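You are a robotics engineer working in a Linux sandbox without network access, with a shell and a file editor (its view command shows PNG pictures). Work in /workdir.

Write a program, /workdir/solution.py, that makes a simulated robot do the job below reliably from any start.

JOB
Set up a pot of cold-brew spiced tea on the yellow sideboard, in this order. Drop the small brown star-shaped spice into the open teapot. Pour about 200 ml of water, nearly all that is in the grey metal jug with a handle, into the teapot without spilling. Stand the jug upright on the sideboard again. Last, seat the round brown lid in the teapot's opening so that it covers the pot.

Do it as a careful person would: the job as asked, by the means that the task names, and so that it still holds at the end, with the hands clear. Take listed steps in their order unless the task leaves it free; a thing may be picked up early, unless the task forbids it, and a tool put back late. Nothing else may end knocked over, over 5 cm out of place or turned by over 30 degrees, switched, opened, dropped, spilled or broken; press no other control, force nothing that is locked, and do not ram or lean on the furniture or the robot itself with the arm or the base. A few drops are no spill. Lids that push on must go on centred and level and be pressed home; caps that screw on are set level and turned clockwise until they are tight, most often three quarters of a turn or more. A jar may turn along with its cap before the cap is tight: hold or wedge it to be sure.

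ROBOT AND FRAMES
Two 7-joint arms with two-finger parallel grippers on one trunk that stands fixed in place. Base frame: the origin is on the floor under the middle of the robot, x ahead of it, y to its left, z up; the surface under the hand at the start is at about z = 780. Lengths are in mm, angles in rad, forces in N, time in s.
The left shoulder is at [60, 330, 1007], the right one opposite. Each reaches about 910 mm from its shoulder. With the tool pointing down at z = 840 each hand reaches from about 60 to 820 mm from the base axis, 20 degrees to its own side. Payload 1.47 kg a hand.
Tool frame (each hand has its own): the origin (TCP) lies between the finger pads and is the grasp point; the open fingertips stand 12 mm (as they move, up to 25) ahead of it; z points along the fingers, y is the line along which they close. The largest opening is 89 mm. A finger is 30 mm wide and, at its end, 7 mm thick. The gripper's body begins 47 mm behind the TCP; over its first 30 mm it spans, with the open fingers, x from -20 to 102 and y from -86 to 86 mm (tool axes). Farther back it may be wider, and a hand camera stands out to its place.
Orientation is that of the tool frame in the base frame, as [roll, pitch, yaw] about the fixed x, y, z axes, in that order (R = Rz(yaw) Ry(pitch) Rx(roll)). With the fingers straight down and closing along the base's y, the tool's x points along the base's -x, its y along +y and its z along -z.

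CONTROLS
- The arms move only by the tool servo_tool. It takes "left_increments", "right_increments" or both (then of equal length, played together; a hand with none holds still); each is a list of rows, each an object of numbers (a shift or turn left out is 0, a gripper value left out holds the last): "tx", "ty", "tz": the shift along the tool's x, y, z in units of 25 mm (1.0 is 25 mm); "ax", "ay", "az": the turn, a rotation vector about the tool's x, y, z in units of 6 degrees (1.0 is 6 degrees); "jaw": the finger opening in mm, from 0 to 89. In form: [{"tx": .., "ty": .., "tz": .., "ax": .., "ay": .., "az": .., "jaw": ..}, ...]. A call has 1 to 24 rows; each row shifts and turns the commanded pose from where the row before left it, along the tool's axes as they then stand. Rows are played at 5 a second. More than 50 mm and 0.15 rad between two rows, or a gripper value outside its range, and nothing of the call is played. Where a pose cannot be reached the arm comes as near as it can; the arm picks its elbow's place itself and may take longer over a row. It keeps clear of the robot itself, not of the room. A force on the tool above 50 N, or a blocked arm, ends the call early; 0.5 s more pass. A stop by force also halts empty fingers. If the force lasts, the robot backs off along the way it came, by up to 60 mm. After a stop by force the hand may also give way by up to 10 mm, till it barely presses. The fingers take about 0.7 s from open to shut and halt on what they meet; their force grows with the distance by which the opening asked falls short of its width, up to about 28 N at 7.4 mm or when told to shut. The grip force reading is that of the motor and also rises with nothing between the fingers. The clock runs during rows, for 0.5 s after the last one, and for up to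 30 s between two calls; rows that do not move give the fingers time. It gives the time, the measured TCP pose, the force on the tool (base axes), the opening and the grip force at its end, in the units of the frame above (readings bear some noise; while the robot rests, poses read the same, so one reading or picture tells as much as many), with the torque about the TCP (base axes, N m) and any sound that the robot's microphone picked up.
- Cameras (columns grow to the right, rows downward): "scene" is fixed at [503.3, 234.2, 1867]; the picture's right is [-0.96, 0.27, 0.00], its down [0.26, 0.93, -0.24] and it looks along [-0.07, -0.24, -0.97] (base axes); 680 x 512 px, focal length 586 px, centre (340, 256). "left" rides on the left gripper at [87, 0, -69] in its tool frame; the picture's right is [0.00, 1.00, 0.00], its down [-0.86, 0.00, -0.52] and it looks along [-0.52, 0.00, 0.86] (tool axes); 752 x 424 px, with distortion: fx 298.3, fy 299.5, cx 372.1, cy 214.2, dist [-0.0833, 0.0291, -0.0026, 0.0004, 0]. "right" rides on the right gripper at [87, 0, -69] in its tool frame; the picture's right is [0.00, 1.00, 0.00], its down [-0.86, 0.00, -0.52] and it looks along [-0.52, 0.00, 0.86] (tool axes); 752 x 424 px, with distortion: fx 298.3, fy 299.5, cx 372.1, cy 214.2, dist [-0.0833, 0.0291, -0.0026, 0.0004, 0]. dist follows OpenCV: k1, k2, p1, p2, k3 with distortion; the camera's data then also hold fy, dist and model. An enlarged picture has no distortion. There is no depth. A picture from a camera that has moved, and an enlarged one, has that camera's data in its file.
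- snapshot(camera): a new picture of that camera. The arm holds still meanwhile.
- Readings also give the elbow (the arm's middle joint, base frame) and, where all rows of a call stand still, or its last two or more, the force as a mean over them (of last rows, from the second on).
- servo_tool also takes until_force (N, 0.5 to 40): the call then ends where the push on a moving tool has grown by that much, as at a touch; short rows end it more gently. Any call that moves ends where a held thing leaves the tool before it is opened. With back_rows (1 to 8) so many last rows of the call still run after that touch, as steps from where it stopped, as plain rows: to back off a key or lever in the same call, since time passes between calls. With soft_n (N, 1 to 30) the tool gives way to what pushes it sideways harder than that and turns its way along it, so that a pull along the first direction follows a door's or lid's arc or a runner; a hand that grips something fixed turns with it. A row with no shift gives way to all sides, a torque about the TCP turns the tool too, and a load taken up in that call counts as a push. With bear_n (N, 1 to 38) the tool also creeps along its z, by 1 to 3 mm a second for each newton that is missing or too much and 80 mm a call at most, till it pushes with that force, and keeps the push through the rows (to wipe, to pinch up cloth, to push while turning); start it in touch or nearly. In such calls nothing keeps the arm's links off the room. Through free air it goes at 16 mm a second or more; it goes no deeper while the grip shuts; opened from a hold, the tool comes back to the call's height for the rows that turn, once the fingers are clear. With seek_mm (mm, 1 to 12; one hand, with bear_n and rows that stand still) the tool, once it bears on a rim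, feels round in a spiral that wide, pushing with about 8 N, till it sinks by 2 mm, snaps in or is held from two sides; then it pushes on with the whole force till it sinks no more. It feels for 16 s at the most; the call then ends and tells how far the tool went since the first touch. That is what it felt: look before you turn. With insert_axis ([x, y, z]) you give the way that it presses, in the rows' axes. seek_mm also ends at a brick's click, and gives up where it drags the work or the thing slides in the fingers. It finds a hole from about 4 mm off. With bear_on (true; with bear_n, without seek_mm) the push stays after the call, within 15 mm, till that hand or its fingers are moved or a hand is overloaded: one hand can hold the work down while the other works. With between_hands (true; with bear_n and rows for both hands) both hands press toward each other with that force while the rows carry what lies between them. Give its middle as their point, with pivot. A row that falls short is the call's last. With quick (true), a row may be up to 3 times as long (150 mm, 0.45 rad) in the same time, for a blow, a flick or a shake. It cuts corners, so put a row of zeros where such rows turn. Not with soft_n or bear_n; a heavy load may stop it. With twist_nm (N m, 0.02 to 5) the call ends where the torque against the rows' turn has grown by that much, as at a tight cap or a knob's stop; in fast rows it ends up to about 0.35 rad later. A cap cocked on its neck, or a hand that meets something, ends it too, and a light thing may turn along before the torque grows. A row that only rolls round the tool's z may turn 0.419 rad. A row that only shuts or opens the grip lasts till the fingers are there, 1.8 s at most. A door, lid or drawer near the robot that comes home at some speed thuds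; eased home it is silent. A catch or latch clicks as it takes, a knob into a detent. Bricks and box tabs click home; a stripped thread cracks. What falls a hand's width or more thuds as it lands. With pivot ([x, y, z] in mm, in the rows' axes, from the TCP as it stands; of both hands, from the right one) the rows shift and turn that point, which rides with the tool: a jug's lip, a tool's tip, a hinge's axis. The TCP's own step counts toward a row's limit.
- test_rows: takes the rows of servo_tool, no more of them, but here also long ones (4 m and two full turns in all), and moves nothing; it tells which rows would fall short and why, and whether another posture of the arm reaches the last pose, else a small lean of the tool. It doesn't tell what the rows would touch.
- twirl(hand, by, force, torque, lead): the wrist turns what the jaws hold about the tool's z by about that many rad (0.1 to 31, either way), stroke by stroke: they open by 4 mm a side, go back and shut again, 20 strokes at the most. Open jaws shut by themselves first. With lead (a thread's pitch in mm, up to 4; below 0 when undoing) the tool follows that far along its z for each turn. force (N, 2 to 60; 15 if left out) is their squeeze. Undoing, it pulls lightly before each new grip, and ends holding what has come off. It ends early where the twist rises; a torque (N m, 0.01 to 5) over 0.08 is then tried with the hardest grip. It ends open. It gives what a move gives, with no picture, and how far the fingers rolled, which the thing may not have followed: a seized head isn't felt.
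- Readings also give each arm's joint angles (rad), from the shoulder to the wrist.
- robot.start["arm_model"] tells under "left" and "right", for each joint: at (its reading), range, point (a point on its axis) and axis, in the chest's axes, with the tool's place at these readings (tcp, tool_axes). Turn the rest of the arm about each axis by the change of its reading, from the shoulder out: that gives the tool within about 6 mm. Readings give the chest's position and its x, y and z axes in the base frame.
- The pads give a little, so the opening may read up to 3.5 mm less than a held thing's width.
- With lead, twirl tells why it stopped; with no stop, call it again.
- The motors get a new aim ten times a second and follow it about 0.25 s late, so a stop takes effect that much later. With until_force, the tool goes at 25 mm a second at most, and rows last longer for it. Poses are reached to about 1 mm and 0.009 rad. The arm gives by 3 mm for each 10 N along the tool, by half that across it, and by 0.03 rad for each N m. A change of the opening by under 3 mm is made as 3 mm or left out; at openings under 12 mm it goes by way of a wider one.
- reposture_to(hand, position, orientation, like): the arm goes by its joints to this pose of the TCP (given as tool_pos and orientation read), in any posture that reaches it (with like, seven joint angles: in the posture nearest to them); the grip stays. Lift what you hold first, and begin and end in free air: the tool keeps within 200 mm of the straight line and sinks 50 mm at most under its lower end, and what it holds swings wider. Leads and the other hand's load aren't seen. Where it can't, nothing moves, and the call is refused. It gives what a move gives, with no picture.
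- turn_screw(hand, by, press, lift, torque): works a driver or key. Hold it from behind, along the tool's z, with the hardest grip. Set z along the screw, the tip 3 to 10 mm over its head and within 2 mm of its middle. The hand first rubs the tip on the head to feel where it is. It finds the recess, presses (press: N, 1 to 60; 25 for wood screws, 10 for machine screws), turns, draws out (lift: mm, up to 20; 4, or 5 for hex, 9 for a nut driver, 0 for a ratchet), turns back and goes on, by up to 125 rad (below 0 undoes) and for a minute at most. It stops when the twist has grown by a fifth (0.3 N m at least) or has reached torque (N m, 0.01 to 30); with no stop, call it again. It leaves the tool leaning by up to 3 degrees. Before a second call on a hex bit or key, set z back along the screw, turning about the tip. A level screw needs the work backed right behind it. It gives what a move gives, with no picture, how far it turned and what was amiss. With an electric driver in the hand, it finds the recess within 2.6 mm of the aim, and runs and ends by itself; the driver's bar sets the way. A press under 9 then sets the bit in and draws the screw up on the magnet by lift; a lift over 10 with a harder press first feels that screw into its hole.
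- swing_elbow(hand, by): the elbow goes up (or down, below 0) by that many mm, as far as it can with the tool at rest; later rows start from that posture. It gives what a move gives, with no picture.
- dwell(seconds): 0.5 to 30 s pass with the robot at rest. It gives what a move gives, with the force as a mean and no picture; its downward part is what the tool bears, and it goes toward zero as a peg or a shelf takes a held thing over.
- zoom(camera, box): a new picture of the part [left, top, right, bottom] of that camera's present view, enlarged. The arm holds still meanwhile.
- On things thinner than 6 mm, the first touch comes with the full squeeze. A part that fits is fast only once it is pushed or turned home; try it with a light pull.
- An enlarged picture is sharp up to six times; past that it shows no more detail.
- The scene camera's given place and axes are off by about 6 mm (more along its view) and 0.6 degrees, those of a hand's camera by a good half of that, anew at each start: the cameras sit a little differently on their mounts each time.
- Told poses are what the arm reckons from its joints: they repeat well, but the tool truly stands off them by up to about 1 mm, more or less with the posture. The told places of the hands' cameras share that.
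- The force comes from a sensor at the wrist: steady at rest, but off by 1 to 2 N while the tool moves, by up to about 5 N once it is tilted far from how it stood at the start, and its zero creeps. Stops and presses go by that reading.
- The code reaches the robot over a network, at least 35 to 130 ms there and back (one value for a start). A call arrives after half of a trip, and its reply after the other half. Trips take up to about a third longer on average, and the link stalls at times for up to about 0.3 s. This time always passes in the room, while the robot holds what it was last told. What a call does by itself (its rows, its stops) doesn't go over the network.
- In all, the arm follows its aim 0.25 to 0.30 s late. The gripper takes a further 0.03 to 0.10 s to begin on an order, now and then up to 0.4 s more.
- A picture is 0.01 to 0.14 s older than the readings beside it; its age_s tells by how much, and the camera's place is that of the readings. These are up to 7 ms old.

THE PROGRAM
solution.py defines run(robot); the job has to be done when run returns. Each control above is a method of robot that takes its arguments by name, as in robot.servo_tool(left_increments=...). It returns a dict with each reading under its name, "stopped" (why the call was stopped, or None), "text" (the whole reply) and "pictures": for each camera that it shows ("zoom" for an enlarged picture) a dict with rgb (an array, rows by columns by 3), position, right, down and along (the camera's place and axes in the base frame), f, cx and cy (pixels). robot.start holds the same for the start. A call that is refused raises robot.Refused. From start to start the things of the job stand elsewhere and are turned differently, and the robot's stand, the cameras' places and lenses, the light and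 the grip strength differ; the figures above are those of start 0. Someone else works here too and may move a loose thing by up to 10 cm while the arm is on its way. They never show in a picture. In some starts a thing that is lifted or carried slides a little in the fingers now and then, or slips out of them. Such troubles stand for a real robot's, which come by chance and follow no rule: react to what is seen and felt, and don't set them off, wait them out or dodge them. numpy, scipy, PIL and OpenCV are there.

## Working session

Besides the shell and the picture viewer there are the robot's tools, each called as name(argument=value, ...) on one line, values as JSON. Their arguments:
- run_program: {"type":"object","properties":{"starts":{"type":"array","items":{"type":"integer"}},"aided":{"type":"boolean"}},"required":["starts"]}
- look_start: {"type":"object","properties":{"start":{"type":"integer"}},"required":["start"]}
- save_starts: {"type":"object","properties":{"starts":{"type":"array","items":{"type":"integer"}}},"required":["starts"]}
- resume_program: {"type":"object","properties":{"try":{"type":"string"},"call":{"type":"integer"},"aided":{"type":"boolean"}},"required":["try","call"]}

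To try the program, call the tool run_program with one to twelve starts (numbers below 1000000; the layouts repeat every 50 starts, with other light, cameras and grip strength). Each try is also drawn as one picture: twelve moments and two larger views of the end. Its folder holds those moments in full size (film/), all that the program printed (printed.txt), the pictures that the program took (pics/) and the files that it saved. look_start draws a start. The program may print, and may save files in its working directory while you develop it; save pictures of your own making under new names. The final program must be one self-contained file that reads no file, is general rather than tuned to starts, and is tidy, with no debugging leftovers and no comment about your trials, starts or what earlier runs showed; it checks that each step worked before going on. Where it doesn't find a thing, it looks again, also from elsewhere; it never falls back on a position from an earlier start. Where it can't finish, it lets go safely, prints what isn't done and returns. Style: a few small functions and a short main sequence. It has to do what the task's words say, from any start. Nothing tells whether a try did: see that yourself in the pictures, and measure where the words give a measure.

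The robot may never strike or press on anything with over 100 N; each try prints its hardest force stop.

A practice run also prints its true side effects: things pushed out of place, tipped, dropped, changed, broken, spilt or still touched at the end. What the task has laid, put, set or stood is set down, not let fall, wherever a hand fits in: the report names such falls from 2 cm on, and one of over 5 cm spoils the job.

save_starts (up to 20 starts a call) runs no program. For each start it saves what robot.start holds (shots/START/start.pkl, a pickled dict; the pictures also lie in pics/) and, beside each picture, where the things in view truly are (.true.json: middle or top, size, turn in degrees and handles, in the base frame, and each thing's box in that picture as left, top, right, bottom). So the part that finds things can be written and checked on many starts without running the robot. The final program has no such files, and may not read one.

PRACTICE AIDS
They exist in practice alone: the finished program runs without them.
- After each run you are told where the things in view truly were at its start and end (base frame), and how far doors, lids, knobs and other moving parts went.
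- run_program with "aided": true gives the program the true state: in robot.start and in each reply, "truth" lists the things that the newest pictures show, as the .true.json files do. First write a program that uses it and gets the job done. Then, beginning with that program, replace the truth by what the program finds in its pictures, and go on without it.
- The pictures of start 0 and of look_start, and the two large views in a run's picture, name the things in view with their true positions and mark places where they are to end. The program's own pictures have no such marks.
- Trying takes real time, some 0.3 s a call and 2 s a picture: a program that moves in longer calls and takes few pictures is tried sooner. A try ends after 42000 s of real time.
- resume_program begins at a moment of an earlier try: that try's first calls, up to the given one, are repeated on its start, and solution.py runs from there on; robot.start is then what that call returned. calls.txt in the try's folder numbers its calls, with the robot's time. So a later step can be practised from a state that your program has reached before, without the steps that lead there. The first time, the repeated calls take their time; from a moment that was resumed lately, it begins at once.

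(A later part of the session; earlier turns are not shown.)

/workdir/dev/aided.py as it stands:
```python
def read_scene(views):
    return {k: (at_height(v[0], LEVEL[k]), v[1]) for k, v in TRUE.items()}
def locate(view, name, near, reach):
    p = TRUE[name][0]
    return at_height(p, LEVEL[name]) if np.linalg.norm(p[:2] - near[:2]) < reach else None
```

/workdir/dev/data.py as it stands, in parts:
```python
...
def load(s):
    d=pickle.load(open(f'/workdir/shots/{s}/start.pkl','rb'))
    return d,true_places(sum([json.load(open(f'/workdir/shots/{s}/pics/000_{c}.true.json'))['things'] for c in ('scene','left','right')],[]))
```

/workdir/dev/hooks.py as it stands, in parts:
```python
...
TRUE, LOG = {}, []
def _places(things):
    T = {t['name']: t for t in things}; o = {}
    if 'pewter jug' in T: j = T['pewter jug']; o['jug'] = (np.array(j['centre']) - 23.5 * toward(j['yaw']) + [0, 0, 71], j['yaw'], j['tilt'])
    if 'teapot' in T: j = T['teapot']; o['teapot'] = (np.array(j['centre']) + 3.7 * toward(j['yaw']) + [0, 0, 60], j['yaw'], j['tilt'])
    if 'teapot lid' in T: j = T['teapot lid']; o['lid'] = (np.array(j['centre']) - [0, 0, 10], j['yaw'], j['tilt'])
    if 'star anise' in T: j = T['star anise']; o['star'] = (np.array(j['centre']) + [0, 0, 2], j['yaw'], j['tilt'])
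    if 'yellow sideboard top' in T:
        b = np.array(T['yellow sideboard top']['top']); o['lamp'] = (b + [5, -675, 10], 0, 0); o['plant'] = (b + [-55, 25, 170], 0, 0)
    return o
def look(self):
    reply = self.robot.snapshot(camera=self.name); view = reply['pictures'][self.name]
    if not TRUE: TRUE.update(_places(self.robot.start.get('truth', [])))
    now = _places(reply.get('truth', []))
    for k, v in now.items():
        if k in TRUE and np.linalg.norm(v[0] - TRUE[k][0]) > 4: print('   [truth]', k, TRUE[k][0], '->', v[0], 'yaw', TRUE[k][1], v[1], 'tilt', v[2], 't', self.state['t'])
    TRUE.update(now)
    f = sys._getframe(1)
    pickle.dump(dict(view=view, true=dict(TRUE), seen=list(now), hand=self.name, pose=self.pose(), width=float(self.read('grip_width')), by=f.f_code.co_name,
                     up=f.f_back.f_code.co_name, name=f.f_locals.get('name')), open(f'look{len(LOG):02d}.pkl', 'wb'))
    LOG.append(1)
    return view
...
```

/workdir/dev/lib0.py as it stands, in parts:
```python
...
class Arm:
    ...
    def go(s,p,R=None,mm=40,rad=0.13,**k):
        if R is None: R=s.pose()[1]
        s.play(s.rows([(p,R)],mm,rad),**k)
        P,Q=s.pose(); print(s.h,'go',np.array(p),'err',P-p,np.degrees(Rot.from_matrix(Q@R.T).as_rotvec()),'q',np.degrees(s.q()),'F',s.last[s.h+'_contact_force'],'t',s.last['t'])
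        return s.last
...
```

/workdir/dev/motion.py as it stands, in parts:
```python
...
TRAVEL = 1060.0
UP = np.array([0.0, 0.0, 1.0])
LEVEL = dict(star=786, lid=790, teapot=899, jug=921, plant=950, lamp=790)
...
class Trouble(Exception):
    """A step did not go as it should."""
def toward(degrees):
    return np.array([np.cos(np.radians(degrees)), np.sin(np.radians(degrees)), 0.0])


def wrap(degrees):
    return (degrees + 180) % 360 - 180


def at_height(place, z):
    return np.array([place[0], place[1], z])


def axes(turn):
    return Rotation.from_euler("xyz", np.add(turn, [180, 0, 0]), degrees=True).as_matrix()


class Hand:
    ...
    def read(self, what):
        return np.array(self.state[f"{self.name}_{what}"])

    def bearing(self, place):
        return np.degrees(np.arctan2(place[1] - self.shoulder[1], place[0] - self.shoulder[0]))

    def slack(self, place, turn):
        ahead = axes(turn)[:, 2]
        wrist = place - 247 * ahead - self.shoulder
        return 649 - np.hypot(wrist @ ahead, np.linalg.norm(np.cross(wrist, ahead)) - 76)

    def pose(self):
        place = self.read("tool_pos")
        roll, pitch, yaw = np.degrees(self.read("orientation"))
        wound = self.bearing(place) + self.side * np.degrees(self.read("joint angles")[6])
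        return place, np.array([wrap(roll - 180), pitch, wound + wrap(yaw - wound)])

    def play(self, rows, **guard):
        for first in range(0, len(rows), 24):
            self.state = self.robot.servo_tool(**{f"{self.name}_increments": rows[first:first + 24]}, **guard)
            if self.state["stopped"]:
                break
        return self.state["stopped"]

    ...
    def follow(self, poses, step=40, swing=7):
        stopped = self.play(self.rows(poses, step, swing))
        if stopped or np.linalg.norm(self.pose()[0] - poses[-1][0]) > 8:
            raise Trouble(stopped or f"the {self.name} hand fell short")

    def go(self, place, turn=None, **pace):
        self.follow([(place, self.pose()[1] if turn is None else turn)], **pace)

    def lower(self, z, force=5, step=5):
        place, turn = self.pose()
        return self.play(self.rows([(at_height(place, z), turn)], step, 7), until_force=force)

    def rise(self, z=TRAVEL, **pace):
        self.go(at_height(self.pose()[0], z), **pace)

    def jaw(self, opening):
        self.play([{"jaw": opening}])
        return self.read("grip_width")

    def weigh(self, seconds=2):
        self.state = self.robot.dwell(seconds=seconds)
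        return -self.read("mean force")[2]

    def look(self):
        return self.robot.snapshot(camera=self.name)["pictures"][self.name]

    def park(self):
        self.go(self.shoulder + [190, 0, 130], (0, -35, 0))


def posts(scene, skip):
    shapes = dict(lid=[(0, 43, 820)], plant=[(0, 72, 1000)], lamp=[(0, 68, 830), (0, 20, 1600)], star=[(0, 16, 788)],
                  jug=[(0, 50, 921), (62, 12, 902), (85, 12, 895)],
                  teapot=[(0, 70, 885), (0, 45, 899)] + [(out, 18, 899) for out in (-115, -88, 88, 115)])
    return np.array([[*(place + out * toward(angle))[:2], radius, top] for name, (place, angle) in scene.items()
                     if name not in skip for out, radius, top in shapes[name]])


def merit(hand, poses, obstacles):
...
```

resume_program(try="runs/020_start17", call=19, aided=true)

```text
start 17: the program ran to its end; ended at 58 s after 9 calls; force stops 0; side effects: pewter jug tipped; pewter jug is still touched; picture: runs/024_start17/film.png
truly, at the start (base frame, mm): star anise middle [394.0, 182.0, 784.0], turned -12.0 degrees; teapot middle [496.0, -74.0, 839.0], turned -90.0 degrees; pewter jug middle [270.0, -138.0, 850.0], turned -82.0 degrees; yellow sideboard top top [455.0, 255.0, 780.0], turned -90.0 degrees; teapot lid middle [246.0, 118.0, 800.0], turned -16.0 degrees; right buffet lamp middle [460.0, -420.0, 1180.0], turned 180.0 degrees; parsley plant middle [400.0, 280.0, 889.0], turned -90.0 degrees
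truly, at the end (base frame, mm): star anise middle [394.0, 182.0, 784.0], turned -12.0 degrees; teapot middle [496.0, -74.0, 839.0], turned -90.0 degrees; pewter jug middle [596.0, -113.0, 960.0], turned -88.0 degrees; teapot lid middle [246.0, 118.0, 800.0], turned -16.0 degrees; parsley plant middle [400.0, 280.0, 889.0], turned -90.0 degrees; right buffet lamp middle [460.0, -420.0, 1180.0], turned 180.0 degrees; yellow sideboard linen drawer middle [362.0, 255.0, 664.0], slid to 0.0 (shut 0.0, open 323.0); chive plant middle [600.0, 500.0, 885.0], turned -90.0 degrees; fruit bowl middle [380.0, 500.0, 816.0], turned -90.0 degrees; right buffet lamp pull chain middle [416.0, -420.0, 1247.0], slid to -0.0 (shut 0.0, open 18.0); yellow sideboard ring drawer middle [361.0, -282.0, 664.0], slid to 0.0 (shut 0.0, open 323.0); right buffet lamp cord middle [619.0, -473.0, 786.0]
truly, parts that move: yellow sideboard linen drawer slides from 0 (shut) to 323 (open) mm: 0 at the start, 0 to 0 on the way, 0 at the end; right buffet lamp pull chain slides from 0 (shut) to 18 (open) mm: -0 at the start, -0 to -0 on the way, -0 at the end; yellow sideboard ring drawer slides from 0 (shut) to 323 (open) mm: 0 at the start, 0 to 0 on the way, 0 at the end
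-18 (17, 0) 24 90 poured 2.01 10.5
```

```bash
cd /workdir; (cat dev/motion.py dev/pourtest.py; echo "DIP, AIM, N, TOP = -18, (-18, 0), 24, 90") > solution.py
```

```text
(no output)
```

resume_program(try="runs/020_start17", call=19, aided=true)

```text
start 17: the program ran to its end; ended at 58 s after 9 calls; force stops 0; side effects: pewter jug tipped; pewter jug is still touched; picture: runs/025_start17/film.png
truly, at the start (base frame, mm): star anise middle [394.0, 182.0, 784.0], turned -12.0 degrees; teapot middle [496.0, -74.0, 839.0], turned -90.0 degrees; pewter jug middle [270.0, -138.0, 850.0], turned -82.0 degrees; yellow sideboard top top [455.0, 255.0, 780.0], turned -90.0 degrees; teapot lid middle [246.0, 118.0, 800.0], turned -16.0 degrees; right buffet lamp middle [460.0, -420.0, 1180.0], turned 180.0 degrees; parsley plant middle [400.0, 280.0, 889.0], turned -90.0 degrees
truly, at the end (base frame, mm): star anise middle [394.0, 182.0, 784.0], turned -12.0 degrees; teapot middle [496.0, -74.0, 839.0], turned -90.0 degrees; pewter jug middle [562.0, -108.0, 960.0], turned -88.0 degrees; teapot lid middle [246.0, 118.0, 800.0], turned -16.0 degrees; parsley plant middle [400.0, 280.0, 889.0], turned -90.0 degrees; right buffet lamp middle [460.0, -420.0, 1180.0], turned 180.0 degrees; yellow sideboard linen drawer middle [362.0, 255.0, 664.0], slid to 0.0 (shut 0.0, open 323.0); chive plant middle [600.0, 500.0, 885.0], turned -90.0 degrees; right buffet lamp pull chain middle [416.0, -420.0, 1247.0], slid to -0.0 (shut 0.0, open 18.0); fruit bowl middle [380.0, 500.0, 816.0], turned -90.0 degrees; yellow sideboard ring drawer middle [361.0, -282.0, 664.0], slid to 0.0 (shut 0.0, open 323.0)
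truly, parts that move: yellow sideboard linen drawer slides from 0 (shut) to 323 (open) mm: 0 at the start, 0 to 0 on the way, 0 at the end; right buffet lamp pull chain slides from 0 (shut) to 18 (open) mm: -0 at the start, -0 to -0 on the way, -0 at the end; yellow sideboard ring drawer slides from 0 (shut) to 323 (open) mm: 0 at the start, 0 to 0 on the way, 0 at the end
-18 (-18, 0) 24 90 poured 2.0 10.5
```

```bash
cd /workdir; ls runs | tail -8; python - <<'EOF'
import numpy as np,cv2
from PIL import Image
fs=[f'runs/0{k}_start17/side_end.png' for k in (22,23,24,25)]
ims=[np.array(Image.open(f).convert('RGB'))[::-1,::-1] for f in fs]
Image.fromarray(np.vstack([np.hstack(ims[i:i+2]) for i in range(0,4,2)])).save('/tmp/a.png')
EOF
```

```text
019_start12
020_start17
021_start12
021_start17
022_start17
023_start17
024_start17
025_start17
```

View /tmp/a.png

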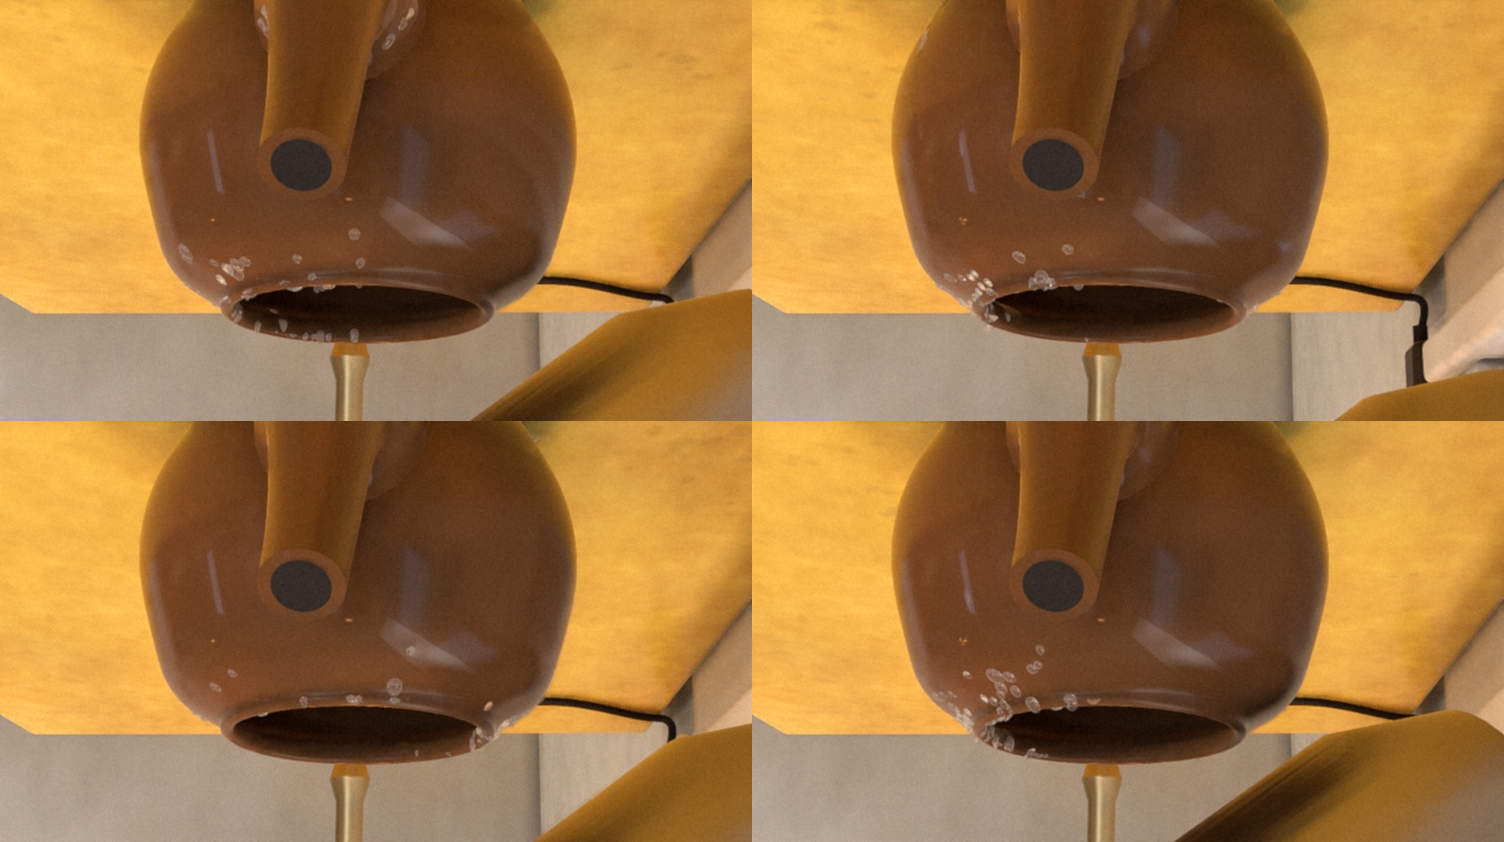

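```bash
cd /workdir && python - <<'EOF'
p='dev/motion.py'; s=open(p).read()
s=s.replace("lamp=[(0, 68, 830), (0, 20, 1600)]","lamp=[(0, 68, 830), (0, 50, 1600)]")
s=s.replace('''    def jaw(self, opening):
        self.play([{"jaw": opening}])
        return self.read("grip_width")
''','''    def jaw(self, opening):
        self.play([{"jaw": float(opening)}])
        return self.width()

    def width(self):
        return float(self.read("grip_width"))
''')
open(p,'w').write(s)
EOF
cat > dev/steps.py <<'EOF'


def require(condition, complaint):
    if not condition:
        raise Trouble(complaint)


def survey(hands):
    views = []
    for hand in hands:
        hand.jaw(0)
        hand.go(np.array([370, 150 * hand.side, 1170]), (0, -35, 0))
        views.append(hand.look())
        hand.park()
    return read_scene(views)


def best_grip(hands, scene, name, grip, pitches, delivery):
    """The hand, place and turn that take a thing from above with the most room to spare."""
    obstacles, options = posts(scene, (name, "star")), []
    for hand in hands:
        for pitch in pitches:
            for swing in range(-150, 151, 15):
                turn = (0, pitch, hand.bearing(scene[name][0]) + swing)
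                place = grip(scene[name][0], turn)
                poses = [(place, turn), (at_height(place, TRAVEL), turn), delivery(hand, scene["teapot"][0], pitch)]
                score = merit(hand, poses, obstacles) - 0.8 * pitch - 0.01 * abs(swing)
                options.append((score - 0.01 * np.linalg.norm(place - hand.shoulder), hand, place, turn))
    return max(options, key=lambda option: option[0])[1:]


def close_in(hand, scene, name, place, turn, opening):
    """Comes down to just over a thing, correcting the aim from the hand's camera."""
    hand.jaw(opening)
    hand.go(at_height(place, TRAVEL), turn)
    for height in (150, 70):
        hand.go(place + height * UP, turn)
        spot = locate(hand.look(), name, scene[name][0], 20)
        require(spot is not None, f"the {name} is no longer where it was")
        place, scene[name] = place + spot - scene[name][0], (spot, scene[name][1])
    hand.go(place + height * UP, turn)
    return place


def put_back(hand, place, turn, opening):
    """Sets whatever the hand may hold down where it was taken, and lets go."""
    if hand.pose()[0][2] > place[2] + 60 or np.linalg.norm((hand.pose()[0] - place)[:2]) > 10:
        hand.rise(max(TRAVEL, hand.pose()[0][2]), step=20)
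        hand.go(at_height(place, TRAVEL), turn, step=25, swing=6)
        hand.rise(place[2] + 55, step=25)
    print('put back', hand.lower(place[2] - 4, step=4) is not None, hand.pose()[0] - place, hand.read('contact_force'))
    hand.jaw(opening)


def sight_teapot(hand, scene, offset, turn, **pace):
    """Finds the teapot's opening anew, with the hand standing so that its load is not in the way."""
    for shift in ([0, 0, 0], [-70, 0, 0], [0, 80, 0], [0, -80, 0], [50, 0, 0]):
        spot = scene["teapot"][0] + shift
        for _ in range(3):
            hand.go(spot - axes(turn) @ offset, turn, **pace)
            view = hand.look()
            aim, spot = spot, locate(view, "teapot", spot, 130)
            if spot is None:
                break
            if np.linalg.norm(spot - aim) < 15:
                scene["teapot"] = (spot, scene["teapot"][1])
                return spot, view
    raise Trouble("the teapot's opening was not found")


def spice_grip(star, turn):
    return star - axes(turn) @ [0.35 * turn[1], 0, 20]


def over_teapot(hand, opening, pitch=0):
    turn = (0, -20, hand.bearing(opening))
    return opening + 50 * UP - 22 * axes(turn)[:, 2], turn


def drop_spice(hands, scene):
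    hand, place, turn = best_grip(hands, scene, "star", spice_grip, (0, 8, 16, 24), over_teapot)
    place = close_in(hand, scene, "star", place, turn, 50)
    require(not hand.lower(place[2] + 12, step=20), "the hand met something over the spice")
    hand.lower(place[2] - 12, step=3)
    print('touch', hand.pose()[0][2] - place[2], turn, hand.read('contact_force'))
    hand.rise(hand.pose()[0][2] + 2)
    asked = next((opening for opening in range(38, 22, -3) if hand.jaw(opening) > opening + 1.2), None)
    print('asked', asked, hand.width(), hand.read('gripper_force'))
    require(asked, "the fingers missed the spice")
    try:
        hand.rise(step=25)
        require(hand.width() > asked + 0.5, "the spice slipped out")
        opening, _ = sight_teapot(hand, scene, [0, 0, 190], over_teapot(hand, scene["teapot"][0])[1], step=30)
        above, lean = over_teapot(hand, opening)
        hand.go(above, lean, step=25)
        require(not hand.lower(above[2] - 52, step=15), "the fingers met the teapot")
        require(hand.width() > asked + 0.5, "the spice slipped out")
    except Trouble:
        if hand.width() > asked + 0.5:
            put_back(hand, place, turn, 45)
        raise
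    hand.jaw(42)
    hand.rise(above[2])
    hand.go(opening + 150 * UP - 40 * toward(lean[2]), (0, -31, lean[2])); peek(hand, 'teapot')


def pouring(opening, heading, side, tilt):
    """The pose that holds the jug at this tilt with its lip over the opening and its foot above the teapot."""
    turn = np.array([-side * tilt, 0, heading + 90 * side])
    out = np.interp(tilt, [0, 40, 60], [-210, -45, 3])
    up = np.interp(tilt, [0, 40, 60, 68, 88, 92, 104], [181, 150, 92, 61, 15, 15, 25])
    return opening + out * toward(heading) + up * UP - axes(turn) @ [0, -79 * side, -23], turn


def best_heading(hand, scene, sides):
    opening, obstacles = scene["teapot"][0], posts(scene, ("jug", "teapot"))
    options = [(hand.bearing(opening) - side * off, side) for side in sides for off in range(25, 61, 5)]
    return max(options, key=lambda option: merit(hand, [pouring(opening, *option, tilt) for tilt in range(40, 105, 8)],
                                                 obstacles) - 0.2 * abs(option[0] + 8))


def best_pinch(hand, scene, side):
    rim, handle = scene["jug"]
    options = []
    for off in (-112.5, -90, -67.5, 67.5, 90, 112.5):
        place = rim + 37.5 * toward(handle + off) - 23 * UP
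        swing = wrap(handle + off + 90 * side - hand.bearing(place))
        turn = (0, 0, hand.bearing(place) + swing)
        score = merit(hand, [(place, turn), (at_height(place, TRAVEL), turn)], posts(scene, ("jug",)))
        options.append((score - 0.05 * abs(swing - 50 * side) - 0.2 * abs(off) - 100 * (abs(swing) > 155), place, turn))
    return max(options, key=lambda option: option[0])[1:]


def pour_water(hands, scene):
    hand = hands[1]
    heading, side = best_heading(hand, scene, (1, -1))
    place, turn = best_pinch(hand, scene, side)
    print('heading', round(heading), side, 'pinch', turn, 'handle', scene['jug'][1])
    place = close_in(hand, scene, "jug", place, turn, 36); peek(hand, 'jug')
    require(not hand.lower(place[2], force=6, step=20), "the fingers met the jug")
    tare = hand.weigh(3)
    grip = hand.jaw(0)

    def check():
        require(7 < grip < 14 and abs(hand.width() - grip) < 0.9, f"the jug is not firmly in the fingers {grip} {hand.width()}")

    def tip(start, end, count, **pace):
        hand.follow([pouring(opening, heading, side, tilt) for tilt in np.linspace(start, end, count + 1)[1:]], **pace)

    try:
        hand.rise(place[2] + 20, step=7)
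        full = hand.weigh(3)
        check()
        hand.rise(step=15)
        opening, _ = sight_teapot(hand, scene, [-30, 130 * side, 155], (0, 0, heading + 90 * side), step=20, swing=5)
        check()
        try:
            tip(0, 60, 24, step=20)
            before = hand.weigh(2); hand.look()
            check()
            tip(60, 88, 24)
            hand.weigh(1)
            tip(88, 60, 8)
            mid = hand.weigh(2)
            print('q', np.degrees(hand.read('joint angles')), hand.width())
            tip(60, 84, 8); tip(84, 102, 18); hand.weigh(1.5); print('elbow', hand.read('elbow'), np.degrees(hand.read('joint angles'))); tip(102, 60, 10)
            after = hand.weigh(2); hand.look()
        finally:
            tip(abs(hand.pose()[1][0]), 0, 20)
        hand.go(at_height(place, TRAVEL), turn, step=25, swing=6); hand.rise(place[2] + 55, step=25); empty = hand.weigh(3)
    finally:
        put_back(hand, place, turn, 36)
    tare2 = hand.weigh(3)
    print('WEIGHTS tares %.2f %.2f full %.2f empty %.2f diff %.2f | tilted first %.2f total %.2f' % (tare, tare2, full - tare, empty - tare2, full - empty, before - mid, before - after))
    hand.rise()
    hand.look()


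def lid_grip(lid, turn):
    return lid + 24 * UP - 16 * axes(turn)[:, 2]


def seating(hand, opening, pitch):
    turn = (0, pitch, hand.bearing(opening) - (150 * hand.side if pitch else 0))
    return lid_grip(opening + 40 * UP, turn), turn


def seat_lid(hands, scene):
    hand, place, turn = best_grip(hands, scene, "lid", lid_grip, (0, 8, 16), seating)
    place = close_in(hand, scene, "lid", place, turn, 45)
    require(not hand.lower(place[2], step=20), "the fingers met the lid")
    print('width', hand.jaw(0), hand.name, turn)
    try:
        hand.rise(place[2] + 25, step=8)
        require(15 < hand.width() < 24, "the lid is not in the fingers")
        hand.look()
        hand.rise(step=25)
        opening, view = sight_teapot(hand, scene, [48, 0, 200], (0, -20, hand.bearing(scene["teapot"][0])), step=30)
        require(15 < hand.width() < 24, "the lid is not in the fingers")
        above, level = seating(hand, opening, turn[1])
        offset = held_lid(hand, view)
        print('lid in hand', offset, TRUE['lid'][2])
        above = at_height(opening - axes(level) @ offset, above[2])
        hand.go(above + 20 * UP, level, step=25)
        hand.rise(above[2] - 18)
        hand.lower(above[2] - 48, step=3)
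        print('seat', hand.pose()[0][2] - above[2] + 40, hand.read('contact_force'))
        require(abs(hand.pose()[0][2] - above[2] + 40) < 3.5, "the lid did not sink into the opening")
    except Trouble:
        if hand.width() > 10:
            put_back(hand, place, turn, 45)
        raise
    hand.jaw(45)
    hand.rise(above[2])
    hand.go(opening - axes((0, -20, hand.bearing(opening))) @ [20, 0, 160], (0, -20, hand.bearing(opening)))
    hand.look()


def withdraw(hands):
    for hand in hands:
        place, turn = hand.pose()
        if place[2] < 1000:
            hand.rise(min(TRAVEL, place[2] + hand.slack(place, turn) + 60) if hand.slack(at_height(place, TRAVEL), turn) < 5 else TRAVEL)
        if np.linalg.norm(place - hand.shoulder - [190, 0, 130]) > 10:
            hand.park()


def run(robot):
    hands = [Hand(robot, "left"), Hand(robot, "right")]
    withdraw(hands)
    for step in (drop_spice, pour_water, seat_lid):
        for _ in range(3):
            try:
                step(hands, survey(hands))
                break
            except Trouble as trouble:
                print(step.__name__, "TROUBLE", trouble)
            finally:
                withdraw(hands)
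EOF
python - <<'EOF'
p='/workdir/dev/hooks.py'; s=open(p).read()
s=s.replace("""        if k in TRUE and np.linalg.norm(v[0] - TRUE[k][0]) > 4: print('   [truth]', k, TRUE[k][0], '->', v[0], 'yaw', TRUE[k][1], v[1], 'tilt', v[2], 't', self.state['t'])
""","""        if k in TRUE and np.linalg.norm(v[0] - TRUE[k][0]) > 4:
            p, t = self.pose(); c = v[0] if k != 'jug' else v[3]
            if np.linalg.norm(c - p) < 110 and v[0][2] > LEVEL[k] + 8 and k != 'teapot': print('   [held]', k, (c - p) @ axes(t), 'tilt', v[2], 'turn', t[:2], 'w', self.width(), 't', self.state['t'])
            else: print('   [truth]', k, TRUE[k][0], '->', v[0], 'yaw', TRUE[k][1], v[1], 'tilt', v[2], 't', self.state['t'])
""").replace("+ [0, 0, 71], j['yaw'], j['tilt'])","+ [0, 0, 71], j['yaw'], j['tilt'], np.array(j['centre']))")
s+='''
def _project(pic, P):
    P = np.atleast_2d(P) - pic['position']; z = P @ pic['along']
    return np.stack([pic['cx'] + pic['f'] * (P @ pic['right']) / z, pic['cy'] + pic['f'] * (P @ pic['down']) / z], -1)
def peek(hand, name):
    view = hand.look(); c = TRUE[name][0]
    u = _project(view, c)[0]; h = view['f'] * 50 / ((c - view['position']) @ view['along'])
    z = hand.robot.zoom(camera=hand.name, box=[int(max(0, u[0] - h)), int(max(0, u[1] - h)), int(min(752, u[0] + h)), int(min(424, u[1] + h))])['pictures']['zoom']
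    pickle.dump(dict(view=z, true=dict(TRUE)), open(f'peek_{name}.pkl', 'wb'))
'''
open(p,'w').write(s)
open('/workdir/dev/aided.py','a').write('''def held_lid(hand, view):
    p, t = hand.pose()
    return (TRUE['lid'][0] + [0, 0, 10] - p) @ axes(t) + [0, 0, 10]
''')
EOF
cat dev/motion.py dev/steps.py dev/hooks.py dev/aided.py > solution.py; python -c "import solution"
```

```text
(no output)
```

run_program(starts=[1,2,3,5,6,8], aided=true)

```text
start 1: the program ran to its end; ended at 207 s after 116 calls; force stops 0; side effects: none; picture: runs/026_start1/film.png
truly, at the start (base frame, mm): star anise middle [373.0, 99.0, 784.0], turned -48.0 degrees; teapot middle [664.0, 71.0, 839.0], turned -48.0 degrees; pewter jug middle [396.0, -115.0, 850.0], turned 174.0 degrees; yellow sideboard top top [555.0, 355.0, 780.0], turned -90.0 degrees; teapot lid middle [336.0, 225.0, 800.0], turned -151.0 degrees; right buffet lamp middle [560.0, -320.0, 1180.0], turned -180.0 degrees; parsley plant middle [500.0, 380.0, 889.0], turned -90.0 degrees
truly, at the end (base frame, mm): teapot middle [664.0, 71.0, 839.0], turned -48.0 degrees; pewter jug middle [397.0, -114.0, 850.0], turned 170.0 degrees; yellow sideboard top top [555.0, 355.0, 780.0], turned -90.0 degrees; teapot lid middle [667.0, 68.0, 909.0], turned -154.0 degrees; right buffet lamp middle [560.0, -320.0, 1180.0], turned -180.0 degrees; parsley plant middle [500.0, 380.0, 889.0], turned -90.0 degrees
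touch -2.7999999999999545 (0, 0, np.float64(-36.431140166698604)) [-0.2  0.7  0.7]
asked 29 30.9 3.5
   [held] star [ 0.9  0.  19.9] tilt 20 turn [ -0.1 -19.9] w 30.9 t 48.8
   [truth] star [ 614.   90. 1060.] -> [684.  67. 794.] yaw -35.0 -115.0 tilt 0 t 58.0
heading -7 1 pinch (0, 0, np.float64(-28.500000000000007)) handle 174.0
   [held] jug [-19.7 -29.7  47.4] tilt 1 turn [-0.5 -0.6] w 11.1 t 103.0
   [held] jug [-19.2 -29.9  47.6] tilt 59 turn [-59.5   0.3] w 11.1 t 111.9
q [ 14.4  40.6  37.5  73.8 -89.   55.1  -0.2] 11.1
elbow [ 249.  -195.9 1193.9] [  30.8   41.4   20.6   96.6 -134.1   83.    48.5]
   [held] jug [-20.  -29.5  48.2] tilt 60 turn [-60.   -0.4] w 11.1 t 137.5
   [truth] star [684.  67. 794.] -> [701.  47. 815.] yaw -115.0 -152.0 tilt 1 t 137.5
put back True [-0.8  0.5  0. ] [ 0.4  0.1 -3.3]
WEIGHTS tares 0.06 0.19 full 7.00 empty 4.28 diff 2.59 | tilted first 1.66 total 2.00
   [truth] jug [ 751.8   61.5 1069. ] -> [ 420.1 -118.1  921. ] yaw -87.0 170.0 tilt 0 t 161.9
width 19.5 left (0, 0, np.float64(-20.839786509197815))
   [held] lid [ 0.4 -0.1 39.5] tilt 0 turn [ 0.1 -0.1] w 19.5 t 188.3
   [held] lid [-3.1 -0.3 38.8] tilt 20 turn [ -0.2 -19.9] w 19.5 t 193.2
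lid in hand [ 0.3 -0.3 39.4] 20
seat -0.39999999999997726 [-0.7  0.   0.1]
   [truth] lid [ 572.  109. 1032.] -> [667.  68. 899.] yaw -152.0 -154.0 tilt 0 t 204.0

start 2: the program ran to its end; ended at 202 s after 117 calls; force stops 0; side effects: none; picture: runs/026_start2/film.png
truly, at the start (base frame, mm): star anise middle [517.0, -95.0, 784.0], turned -179.0 degrees; teapot middle [593.0, 95.0, 839.0], turned -153.0 degrees; pewter jug middle [356.0, -159.0, 850.0], turned 177.0 degrees; yellow sideboard top top [505.0, 305.0, 780.0], turned -90.0 degrees; teapot lid middle [289.0, 238.0, 800.0], turned 153.0 degrees; right buffet lamp middle [510.0, -370.0, 1180.0], turned 180.0 degrees; parsley plant middle [450.0, 330.0, 889.0], turned -90.0 degrees
truly, at the end (base frame, mm): teapot middle [593.0, 95.0, 839.0], turned -153.0 degrees; pewter jug middle [359.0, -164.0, 850.0], turned 176.0 degrees; yellow sideboard top top [505.0, 305.0, 780.0], turned -90.0 degrees; teapot lid middle [590.0, 93.0, 909.0], turned 151.0 degrees; right buffet lamp middle [510.0, -370.0, 1180.0], turned 180.0 degrees; parsley plant middle [450.0, 330.0, 889.0], turned -90.0 degrees; fruit bowl middle [430.0, 550.0, 816.0], turned -90.0 degrees
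touch -3.2000000000000455 (0, 0, np.float64(27.198265670471773)) [-0.4  0.   0.6]
asked 26 28.9 7.4
   [held] star [ 0.5 -0.5 18.6] tilt 20 turn [  0.2 -20.2] w 28.5 t 48.8
   [truth] star [ 544.   58. 1061.] -> [597. 119. 794.] yaw -166.0 -154.0 tilt 0 t 56.6
heading -6 1 pinch (0, 0, np.float64(-25.499999999999996)) handle 177.0
   [held] jug [-18.9 -26.6  55.4] tilt 3 turn [-0.2 -0.6] w 10.9 t 98.5
   [held] jug [-18.8 -27.1  55.3] tilt 62 turn [-59.4   0.7] w 10.9 t 107.7
q [ 18.2  30.9  36.3  86.7 -86.4  57.9   8. ] 10.9
elbow [ 220.  -186.8 1214. ] [  36.4   36.5   22.6  105.3 -128.3   90.1   49.9]
   [truth] star [597. 119. 794.] -> [569. 128. 816.] yaw -154.0 -162.0 tilt 1 t 133.3
put back True [1.5 0.1 9.1] [-0.3 -0.1 -3.3]
WEIGHTS tares -0.16 -0.21 full 7.02 empty 4.59 diff 2.48 | tilted first 1.84 total 2.24
   [truth] jug [ 681.4   87.4 1068. ] -> [ 382.4 -165.6  921. ] yaw -86.0 176.0 tilt 0 t 157.1
width 19.5 left (0, 0, np.float64(-21.900514669066308))
   [held] lid [ 0.2  0.2 40.3] tilt 0 turn [0.1 0. ] w 19.5 t 182.3
   [held] lid [-2.9  0.4 39.5] tilt 20 turn [  0.  -20.2] w 19.5 t 188.6
lid in hand [ 0.5  0.4 40.1] 20
seat 0.6000000000000227 [-0.4  0.1  0.8]
   [truth] lid [ 496.  134. 1034.] -> [590.  93. 899.] yaw 150.0 151.0 tilt 0 t 199.2

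start 3: the program ran to its end; ended at 217 s after 117 calls; force stops 0; side effects: none; picture: runs/026_start3/film.png
truly, at the start (base frame, mm): star anise middle [355.0, -88.0, 784.0], turned 170.0 degrees; teapot middle [506.0, 70.0, 839.0], turned 0.0 degrees; pewter jug middle [495.0, -74.0, 850.0], turned 7.0 degrees; yellow sideboard top top [505.0, 355.0, 780.0], turned -90.0 degrees; teapot lid middle [425.0, 242.0, 800.0], turned 7.0 degrees; right buffet lamp middle [510.0, -320.0, 1180.0], turned 180.0 degrees; parsley plant middle [450.0, 380.0, 889.0], turned -90.0 degrees
truly, at the end (base frame, mm): teapot middle [506.0, 70.0, 839.0], turned 0.0 degrees; pewter jug middle [493.0, -81.0, 850.0], turned 15.0 degrees; yellow sideboard top top [505.0, 355.0, 780.0], turned -90.0 degrees; teapot lid middle [508.0, 69.0, 909.0], turned -39.0 degrees; right buffet lamp middle [510.0, -320.0, 1180.0], turned 180.0 degrees; parsley plant middle [450.0, 380.0, 889.0], turned -90.0 degrees
touch -1.0950460575194256 (0, 8, np.float64(144.3749717639634)) [-0.5 -0.2  2. ]
asked 26 29.3 7.4
   [held] star [ 4.   0.1 21.6] tilt 28 turn [  0.3 -20.2] w 29.3 t 53.7
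   [truth] star [ 469.   35. 1059.] -> [495.  91. 793.] yaw 69.0 51.0 tilt 174 t 61.7
heading -8 1 pinch (0, 0, np.float64(29.500000000000007)) handle 7.0
   [held] jug [ 18.1 -27.9  54.8] tilt 2 turn [ 0.3 -0.1] w 11.2 t 102.2
   [held] jug [ 18.5 -26.8  62.6] tilt 64 turn [-60.    0.4] w 10.4 t 111.6
q [ 35.   14.1  16.5 104.5 -76.8  53.4  14.4] 10.1
elbow [ 161.  -184.1 1246.1] [  51.5   26.6   12.7  118.2 -115.5   93.    54.8]
   [truth] star [495.  91. 793.] -> [491. 103. 816.] yaw 51.0 55.0 tilt 179 t 137.8
put back True [-1.   0.5 17. ] [ 0.1  0.1 -4.3]
WEIGHTS tares 0.05 0.31 full 7.17 empty 4.45 diff 2.46 | tilted first 2.06 total 2.27
   [truth] jug [ 607.1   51.5 1065. ] -> [470.3 -87.1 921. ] yaw 73.0 15.0 tilt 0 t 159.9
width 19.6 left (0, 8, np.float64(-133.5402525982576))
   [held] lid [ 3.1  0.7 40.2] tilt 0 turn [-0.1  8. ] w 19.6 t 191.7
   [held] lid [-2.3  0.5 39.4] tilt 28 turn [  0.2 -20.4] w 19.6 t 198.2
lid in hand [ 1.2  0.5 40. ] 28
seat 0.05571090013484081 [-0.3  0.3  0.5]
   [truth] lid [ 421.  121. 1033.] -> [508.  69. 899.] yaw 107.0 -39.0 tilt 0 t 214.3

start 5: the program ran to its end; ended at 199 s after 116 calls; force stops 0; side effects: none; picture: runs/026_start5/film.png
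truly, at the start (base frame, mm): star anise middle [439.0, -138.0, 784.0], turned 23.0 degrees; teapot middle [423.0, 33.0, 839.0], turned 179.0 degrees; pewter jug middle [316.0, -121.0, 850.0], turned -173.0 degrees; yellow sideboard top top [505.0, 305.0, 780.0], turned -90.0 degrees; teapot lid middle [318.0, 301.0, 800.0], turned 85.0 degrees; parsley plant middle [450.0, 330.0, 889.0], turned -90.0 degrees; right buffet lamp middle [510.0, -370.0, 1180.0], turned 180.0 degrees
truly, at the end (base frame, mm): teapot middle [423.0, 33.0, 839.0], turned 179.0 degrees; pewter jug middle [319.0, -134.0, 850.0], turned -159.0 degrees; yellow sideboard top top [505.0, 305.0, 780.0], turned -90.0 degrees; teapot lid middle [417.0, 35.0, 909.0], turned 28.0 degrees; right buffet lamp middle [510.0, -370.0, 1180.0], turned 180.0 degrees; parsley plant middle [450.0, 330.0, 889.0], turned -90.0 degrees; fruit bowl middle [430.0, 550.0, 816.0], turned -90.0 degrees
truly, parts that move: yellow sideboard linen drawer slides from 0 (shut) to 323 (open) mm: 0 at the start, 0 to 0 on the way, 0 at the end
touch -0.3874969546889133 (0, 24, np.float64(-18.14542634595425)) [0.4 0.2 0.1]
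asked 29 30.9 6.3
   [held] star [11.   0.9 21.5] tilt 44 turn [  0.  -20.1] w 30.4 t 46.2
   [truth] star [ 386.   -1. 1062.] -> [433.  62. 794.] yaw 93.0 71.0 tilt 0 t 53.6
heading -10 1 pinch (0, 0, np.float64(-15.499999999999993)) handle -173.0
   [held] jug [-19.5 -29.4  48.5] tilt 1 turn [-0.2 -0.7] w 11.1 t 92.0
   [held] jug [-20.4 -30.   47.5] tilt 59 turn [-59.8   0.5] w 11.1 t 100.8
q [-32.7 -20.3  80.5 124.4 -54.3  39.2  10.5] 11.1
elbow [ -77.  -141.  1191.7] [-41.5 -48.1 106.2 131.1 -78.6  57.4  59.4]
   [held] jug [-18.3 -29.1  45.4] tilt 59 turn [-60.3   0.2] w 10.7 t 126.6
   [truth] star [433.  62. 794.] -> [425.  69. 816.] yaw 71.0 56.0 tilt 1 t 126.6
put back True [ 0.3  0.5 17. ] [ 0.1  0.2 -3.5]
WEIGHTS tares 0.18 0.22 full 7.14 empty 4.62 diff 2.48 | tilted first 1.70 total 2.21
   [truth] jug [ 500.8   23.5 1071. ] -> [ 340.9 -125.6  921. ] yaw -87.0 -159.0 tilt 0 t 149.2
width 19.5 left (0, 16, np.float64(-126.43523378374283))
   [held] lid [ 7.  -0.1 39.1] tilt 0 turn [ 0.4 15.7] w 19.5 t 175.5
   [held] lid [ 1.5 -0.5 38.5] tilt 36 turn [  0.  -20.2] w 19.5 t 181.3
lid in hand [ 4.9 -0.5 39.1] 36
seat 0.21981286498692043 [0.9 0.  1. ]
   [truth] lid [ 344.   96. 1035.] -> [417.  35. 899.] yaw 180.0 28.0 tilt 0 t 196.9

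start 6: the program ran to its end; ended at 199 s after 116 calls; force stops 0; side effects: none; picture: runs/026_start6/film.png
truly, at the start (base frame, mm): star anise middle [510.0, 22.0, 784.0], turned 17.0 degrees; teapot middle [597.0, -139.0, 839.0], turned 169.0 degrees; pewter jug middle [355.0, -178.0, 850.0], turned -2.0 degrees; yellow sideboard top top [505.0, 255.0, 780.0], turned -90.0 degrees; teapot lid middle [372.0, 140.0, 800.0], turned -164.0 degrees; parsley plant middle [450.0, 280.0, 889.0], turned -90.0 degrees; right buffet lamp middle [510.0, -420.0, 1180.0], turned 180.0 degrees
truly, at the end (base frame, mm): star anise middle [612.0, -174.0, 814.0], turned 0.0 degrees; teapot middle [597.0, -139.0, 839.0], turned 169.0 degrees; pewter jug middle [350.0, -177.0, 850.0], turned 4.0 degrees; yellow sideboard top top [505.0, 255.0, 780.0], turned -90.0 degrees; teapot lid middle [593.0, -138.0, 909.0], turned -66.0 degrees; right buffet lamp middle [510.0, -420.0, 1180.0], turned 180.0 degrees; parsley plant middle [450.0, 280.0, 889.0], turned -90.0 degrees; fruit bowl middle [430.0, 500.0, 816.0], turned -90.0 degrees
touch -3.5 (0, 0, np.float64(-19.38353900267932)) [0.  0.4 0.6]
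asked 29 31.3 2.9
   [held] star [ 0.6  0.4 19. ] tilt 20 turn [  0.1 -19.9] w 31.3 t 46.2
   [truth] star [ 550. -101. 1061.] -> [ 621. -146.  794.] yaw -4.0 -13.0 tilt 0 t 54.0
heading -10 1 pinch (0, 0, np.float64(20.499999999999993)) handle -2.0
   [held] jug [ 19.3 -30.1  48. ] tilt 0 turn [-0.1 -0.3] w 11.2 t 93.7
   [held] jug [ 18.7 -29.6  48.5] tilt 59 turn [-59.7   0.1] w 11.2 t 103.5
q [  2.8   4.   18.6 117.5 -86.   27.8  11. ] 11.2
elbow [ 170.1 -282.2 1278.9] [  14.1   14.1   22.6  137.7 -136.5   85.    65.8]
   [truth] star [ 621. -146.  794.] -> [ 612. -174.  816.] yaw -13.0 0.0 tilt 1 t 129.1
put back True [-0.2  0.3  0.7] [ 0.   0.5 -3.1]
WEIGHTS tares 0.05 0.08 full 7.09 empty 5.01 diff 2.05 | tilted first 1.53 total 2.10
   [truth] jug [ 676.3 -158.2 1069. ] -> [ 326.6 -178.6  921. ] yaw 71.0 4.0 tilt 0 t 152.8
width 19.7 right (0, 0, np.float64(-78.5858525272518))
   [held] lid [-0.4  0.3 39.7] tilt 0 turn [ 0.  -0.2] w 19.7 t 180.9
   [held] lid [-4.2  0.3 38.4] tilt 20 turn [ -0.2 -20.2] w 19.7 t 186.9
lid in hand [-0.8  0.3 39. ] 20
seat -0.20000000000004547 [-0.1 -0.3  0. ]
   [truth] lid [ 496. -174. 1033.] -> [ 593. -138.  899.] yaw -66.0 -66.0 tilt 0 t 196.1

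start 8: the program ran to its end; ended at 209 s after 116 calls; force stops 0; side effects: none; picture: runs/026_start8/film.png
truly, at the start (base frame, mm): star anise middle [493.0, -118.0, 784.0], turned -81.0 degrees; teapot middle [598.0, 101.0, 839.0], turned -15.0 degrees; pewter jug middle [292.0, -255.0, 850.0], turned 80.0 degrees; yellow sideboard top top [505.0, 305.0, 780.0], turned -90.0 degrees; teapot lid middle [389.0, -33.0, 800.0], turned -113.0 degrees; parsley plant middle [450.0, 330.0, 889.0], turned -90.0 degrees; right buffet lamp middle [510.0, -370.0, 1180.0], turned 180.0 degrees
truly, at the end (base frame, mm): teapot middle [598.0, 101.0, 839.0], turned -15.0 degrees; pewter jug middle [291.0, -259.0, 850.0], turned 83.0 degrees; yellow sideboard top top [505.0, 305.0, 780.0], turned -90.0 degrees; teapot lid middle [603.0, 100.0, 909.0], turned -89.0 degrees; right buffet lamp middle [510.0, -370.0, 1180.0], turned 180.0 degrees; parsley plant middle [450.0, 330.0, 889.0], turned -90.0 degrees; fruit bowl middle [430.0, 550.0, 816.0], turned -90.0 degrees
truly, parts that move: yellow sideboard ring drawer slides from 0 (shut) to 323 (open) mm: 0 at the start, 0 to 0 on the way, 0 at the end
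touch -2.3999999999999773 (0, 0, np.float64(11.092157864849245)) [-0.3 -0.4  0.9]
asked 29 31.2 3.1
   [held] star [-0.5 -0.4 19.9] tilt 20 turn [  0.  -19.9] w 31.2 t 49.9
   [truth] star [ 556.   64. 1059.] -> [621. 120. 793.] yaw -54.0 -45.0 tilt 174 t 58.2
heading -7 1 pinch (0, 0, np.float64(102.50000000000003)) handle 80.0
   [held] jug [ 18.3 -30.4  48.9] tilt 1 turn [-0.1  0.1] w 11.2 t 104.1
   [held] jug [ 18.3 -30.1  48.1] tilt 59 turn [-59.6   0.1] w 11.2 t 113.0
q [ 58.9  30.3 -20.8  84.7 -59.   38.4   0.1] 11.2
elbow [ 111.2  -98.9 1188.2] [  86.    44.6  -40.6   99.2 -103.3   61.5   59.5]
   [truth] star [621. 120. 793.] -> [622. 123. 816.] yaw -45.0 -47.0 tilt 179 t 139.9
put back True [ 1.  -0.4  0.6] [-1.2 -0.6 -2.4]
WEIGHTS tares -0.17 -0.07 full 6.97 empty 4.57 diff 2.30 | tilted first 1.73 total 2.27
   [truth] jug [ 684.1   86.5 1069. ] -> [ 288.1 -282.3  921. ] yaw 73.0 83.0 tilt 0 t 163.8
width 19.6 left (0, 0, np.float64(-47.796328731871235))
   [held] lid [ 0.   0.1 40.3] tilt 0 turn [-0.1  0. ] w 19.6 t 193.1
   [held] lid [-4.1 -0.4 39.5] tilt 20 turn [ -0.3 -20.3] w 19.6 t 197.5
lid in hand [-0.6 -0.4 40.2] 20
seat 0.10000000000002274 [0.2 0.2 0.5]
   [truth] lid [ 506.  140. 1031.] -> [603. 100. 899.] yaw -90.0 -89.0 tilt 0 t 206.5
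```

```bash
cd /workdir; ls runs/026_start1; python - <<'EOF'
import numpy as np,cv2,pickle
from PIL import Image
rows=[]
for name in ('jug','teapot'):
    ims=[]
    for s in (1,2,3,5,6,8):
        im=pickle.load(open(f'runs/026_start{s}/peek_{name}.pkl','rb'))['view']['rgb']
        h,w=im.shape[:2]; im=im[:,(w-h)//2:(w+h)//2]
        im=(255*(im/255.)**0.6).astype(np.uint8)
        ims.append(cv2.resize(im,(310,310)))
    rows.append(np.hstack(ims))
Image.fromarray(np.vstack(rows)).save('/tmp/a.png')
EOF
```

```text
calls.txt
film
film.png
look00.pkl
look01.pkl
look02.pkl
look03.pkl
look04.pkl
look05.pkl
look06.pkl
look07.pkl
look08.pkl
look09.pkl
look10.pkl
look11.pkl
look12.pkl
look13.pkl
look14.pkl
look15.pkl
look16.pkl
look17.pkl
look18.pkl
look19.pkl
look20.pkl
look21.pkl
peek_jug.pkl
peek_teapot.pkl
pics
printed.txt
solution.py
```

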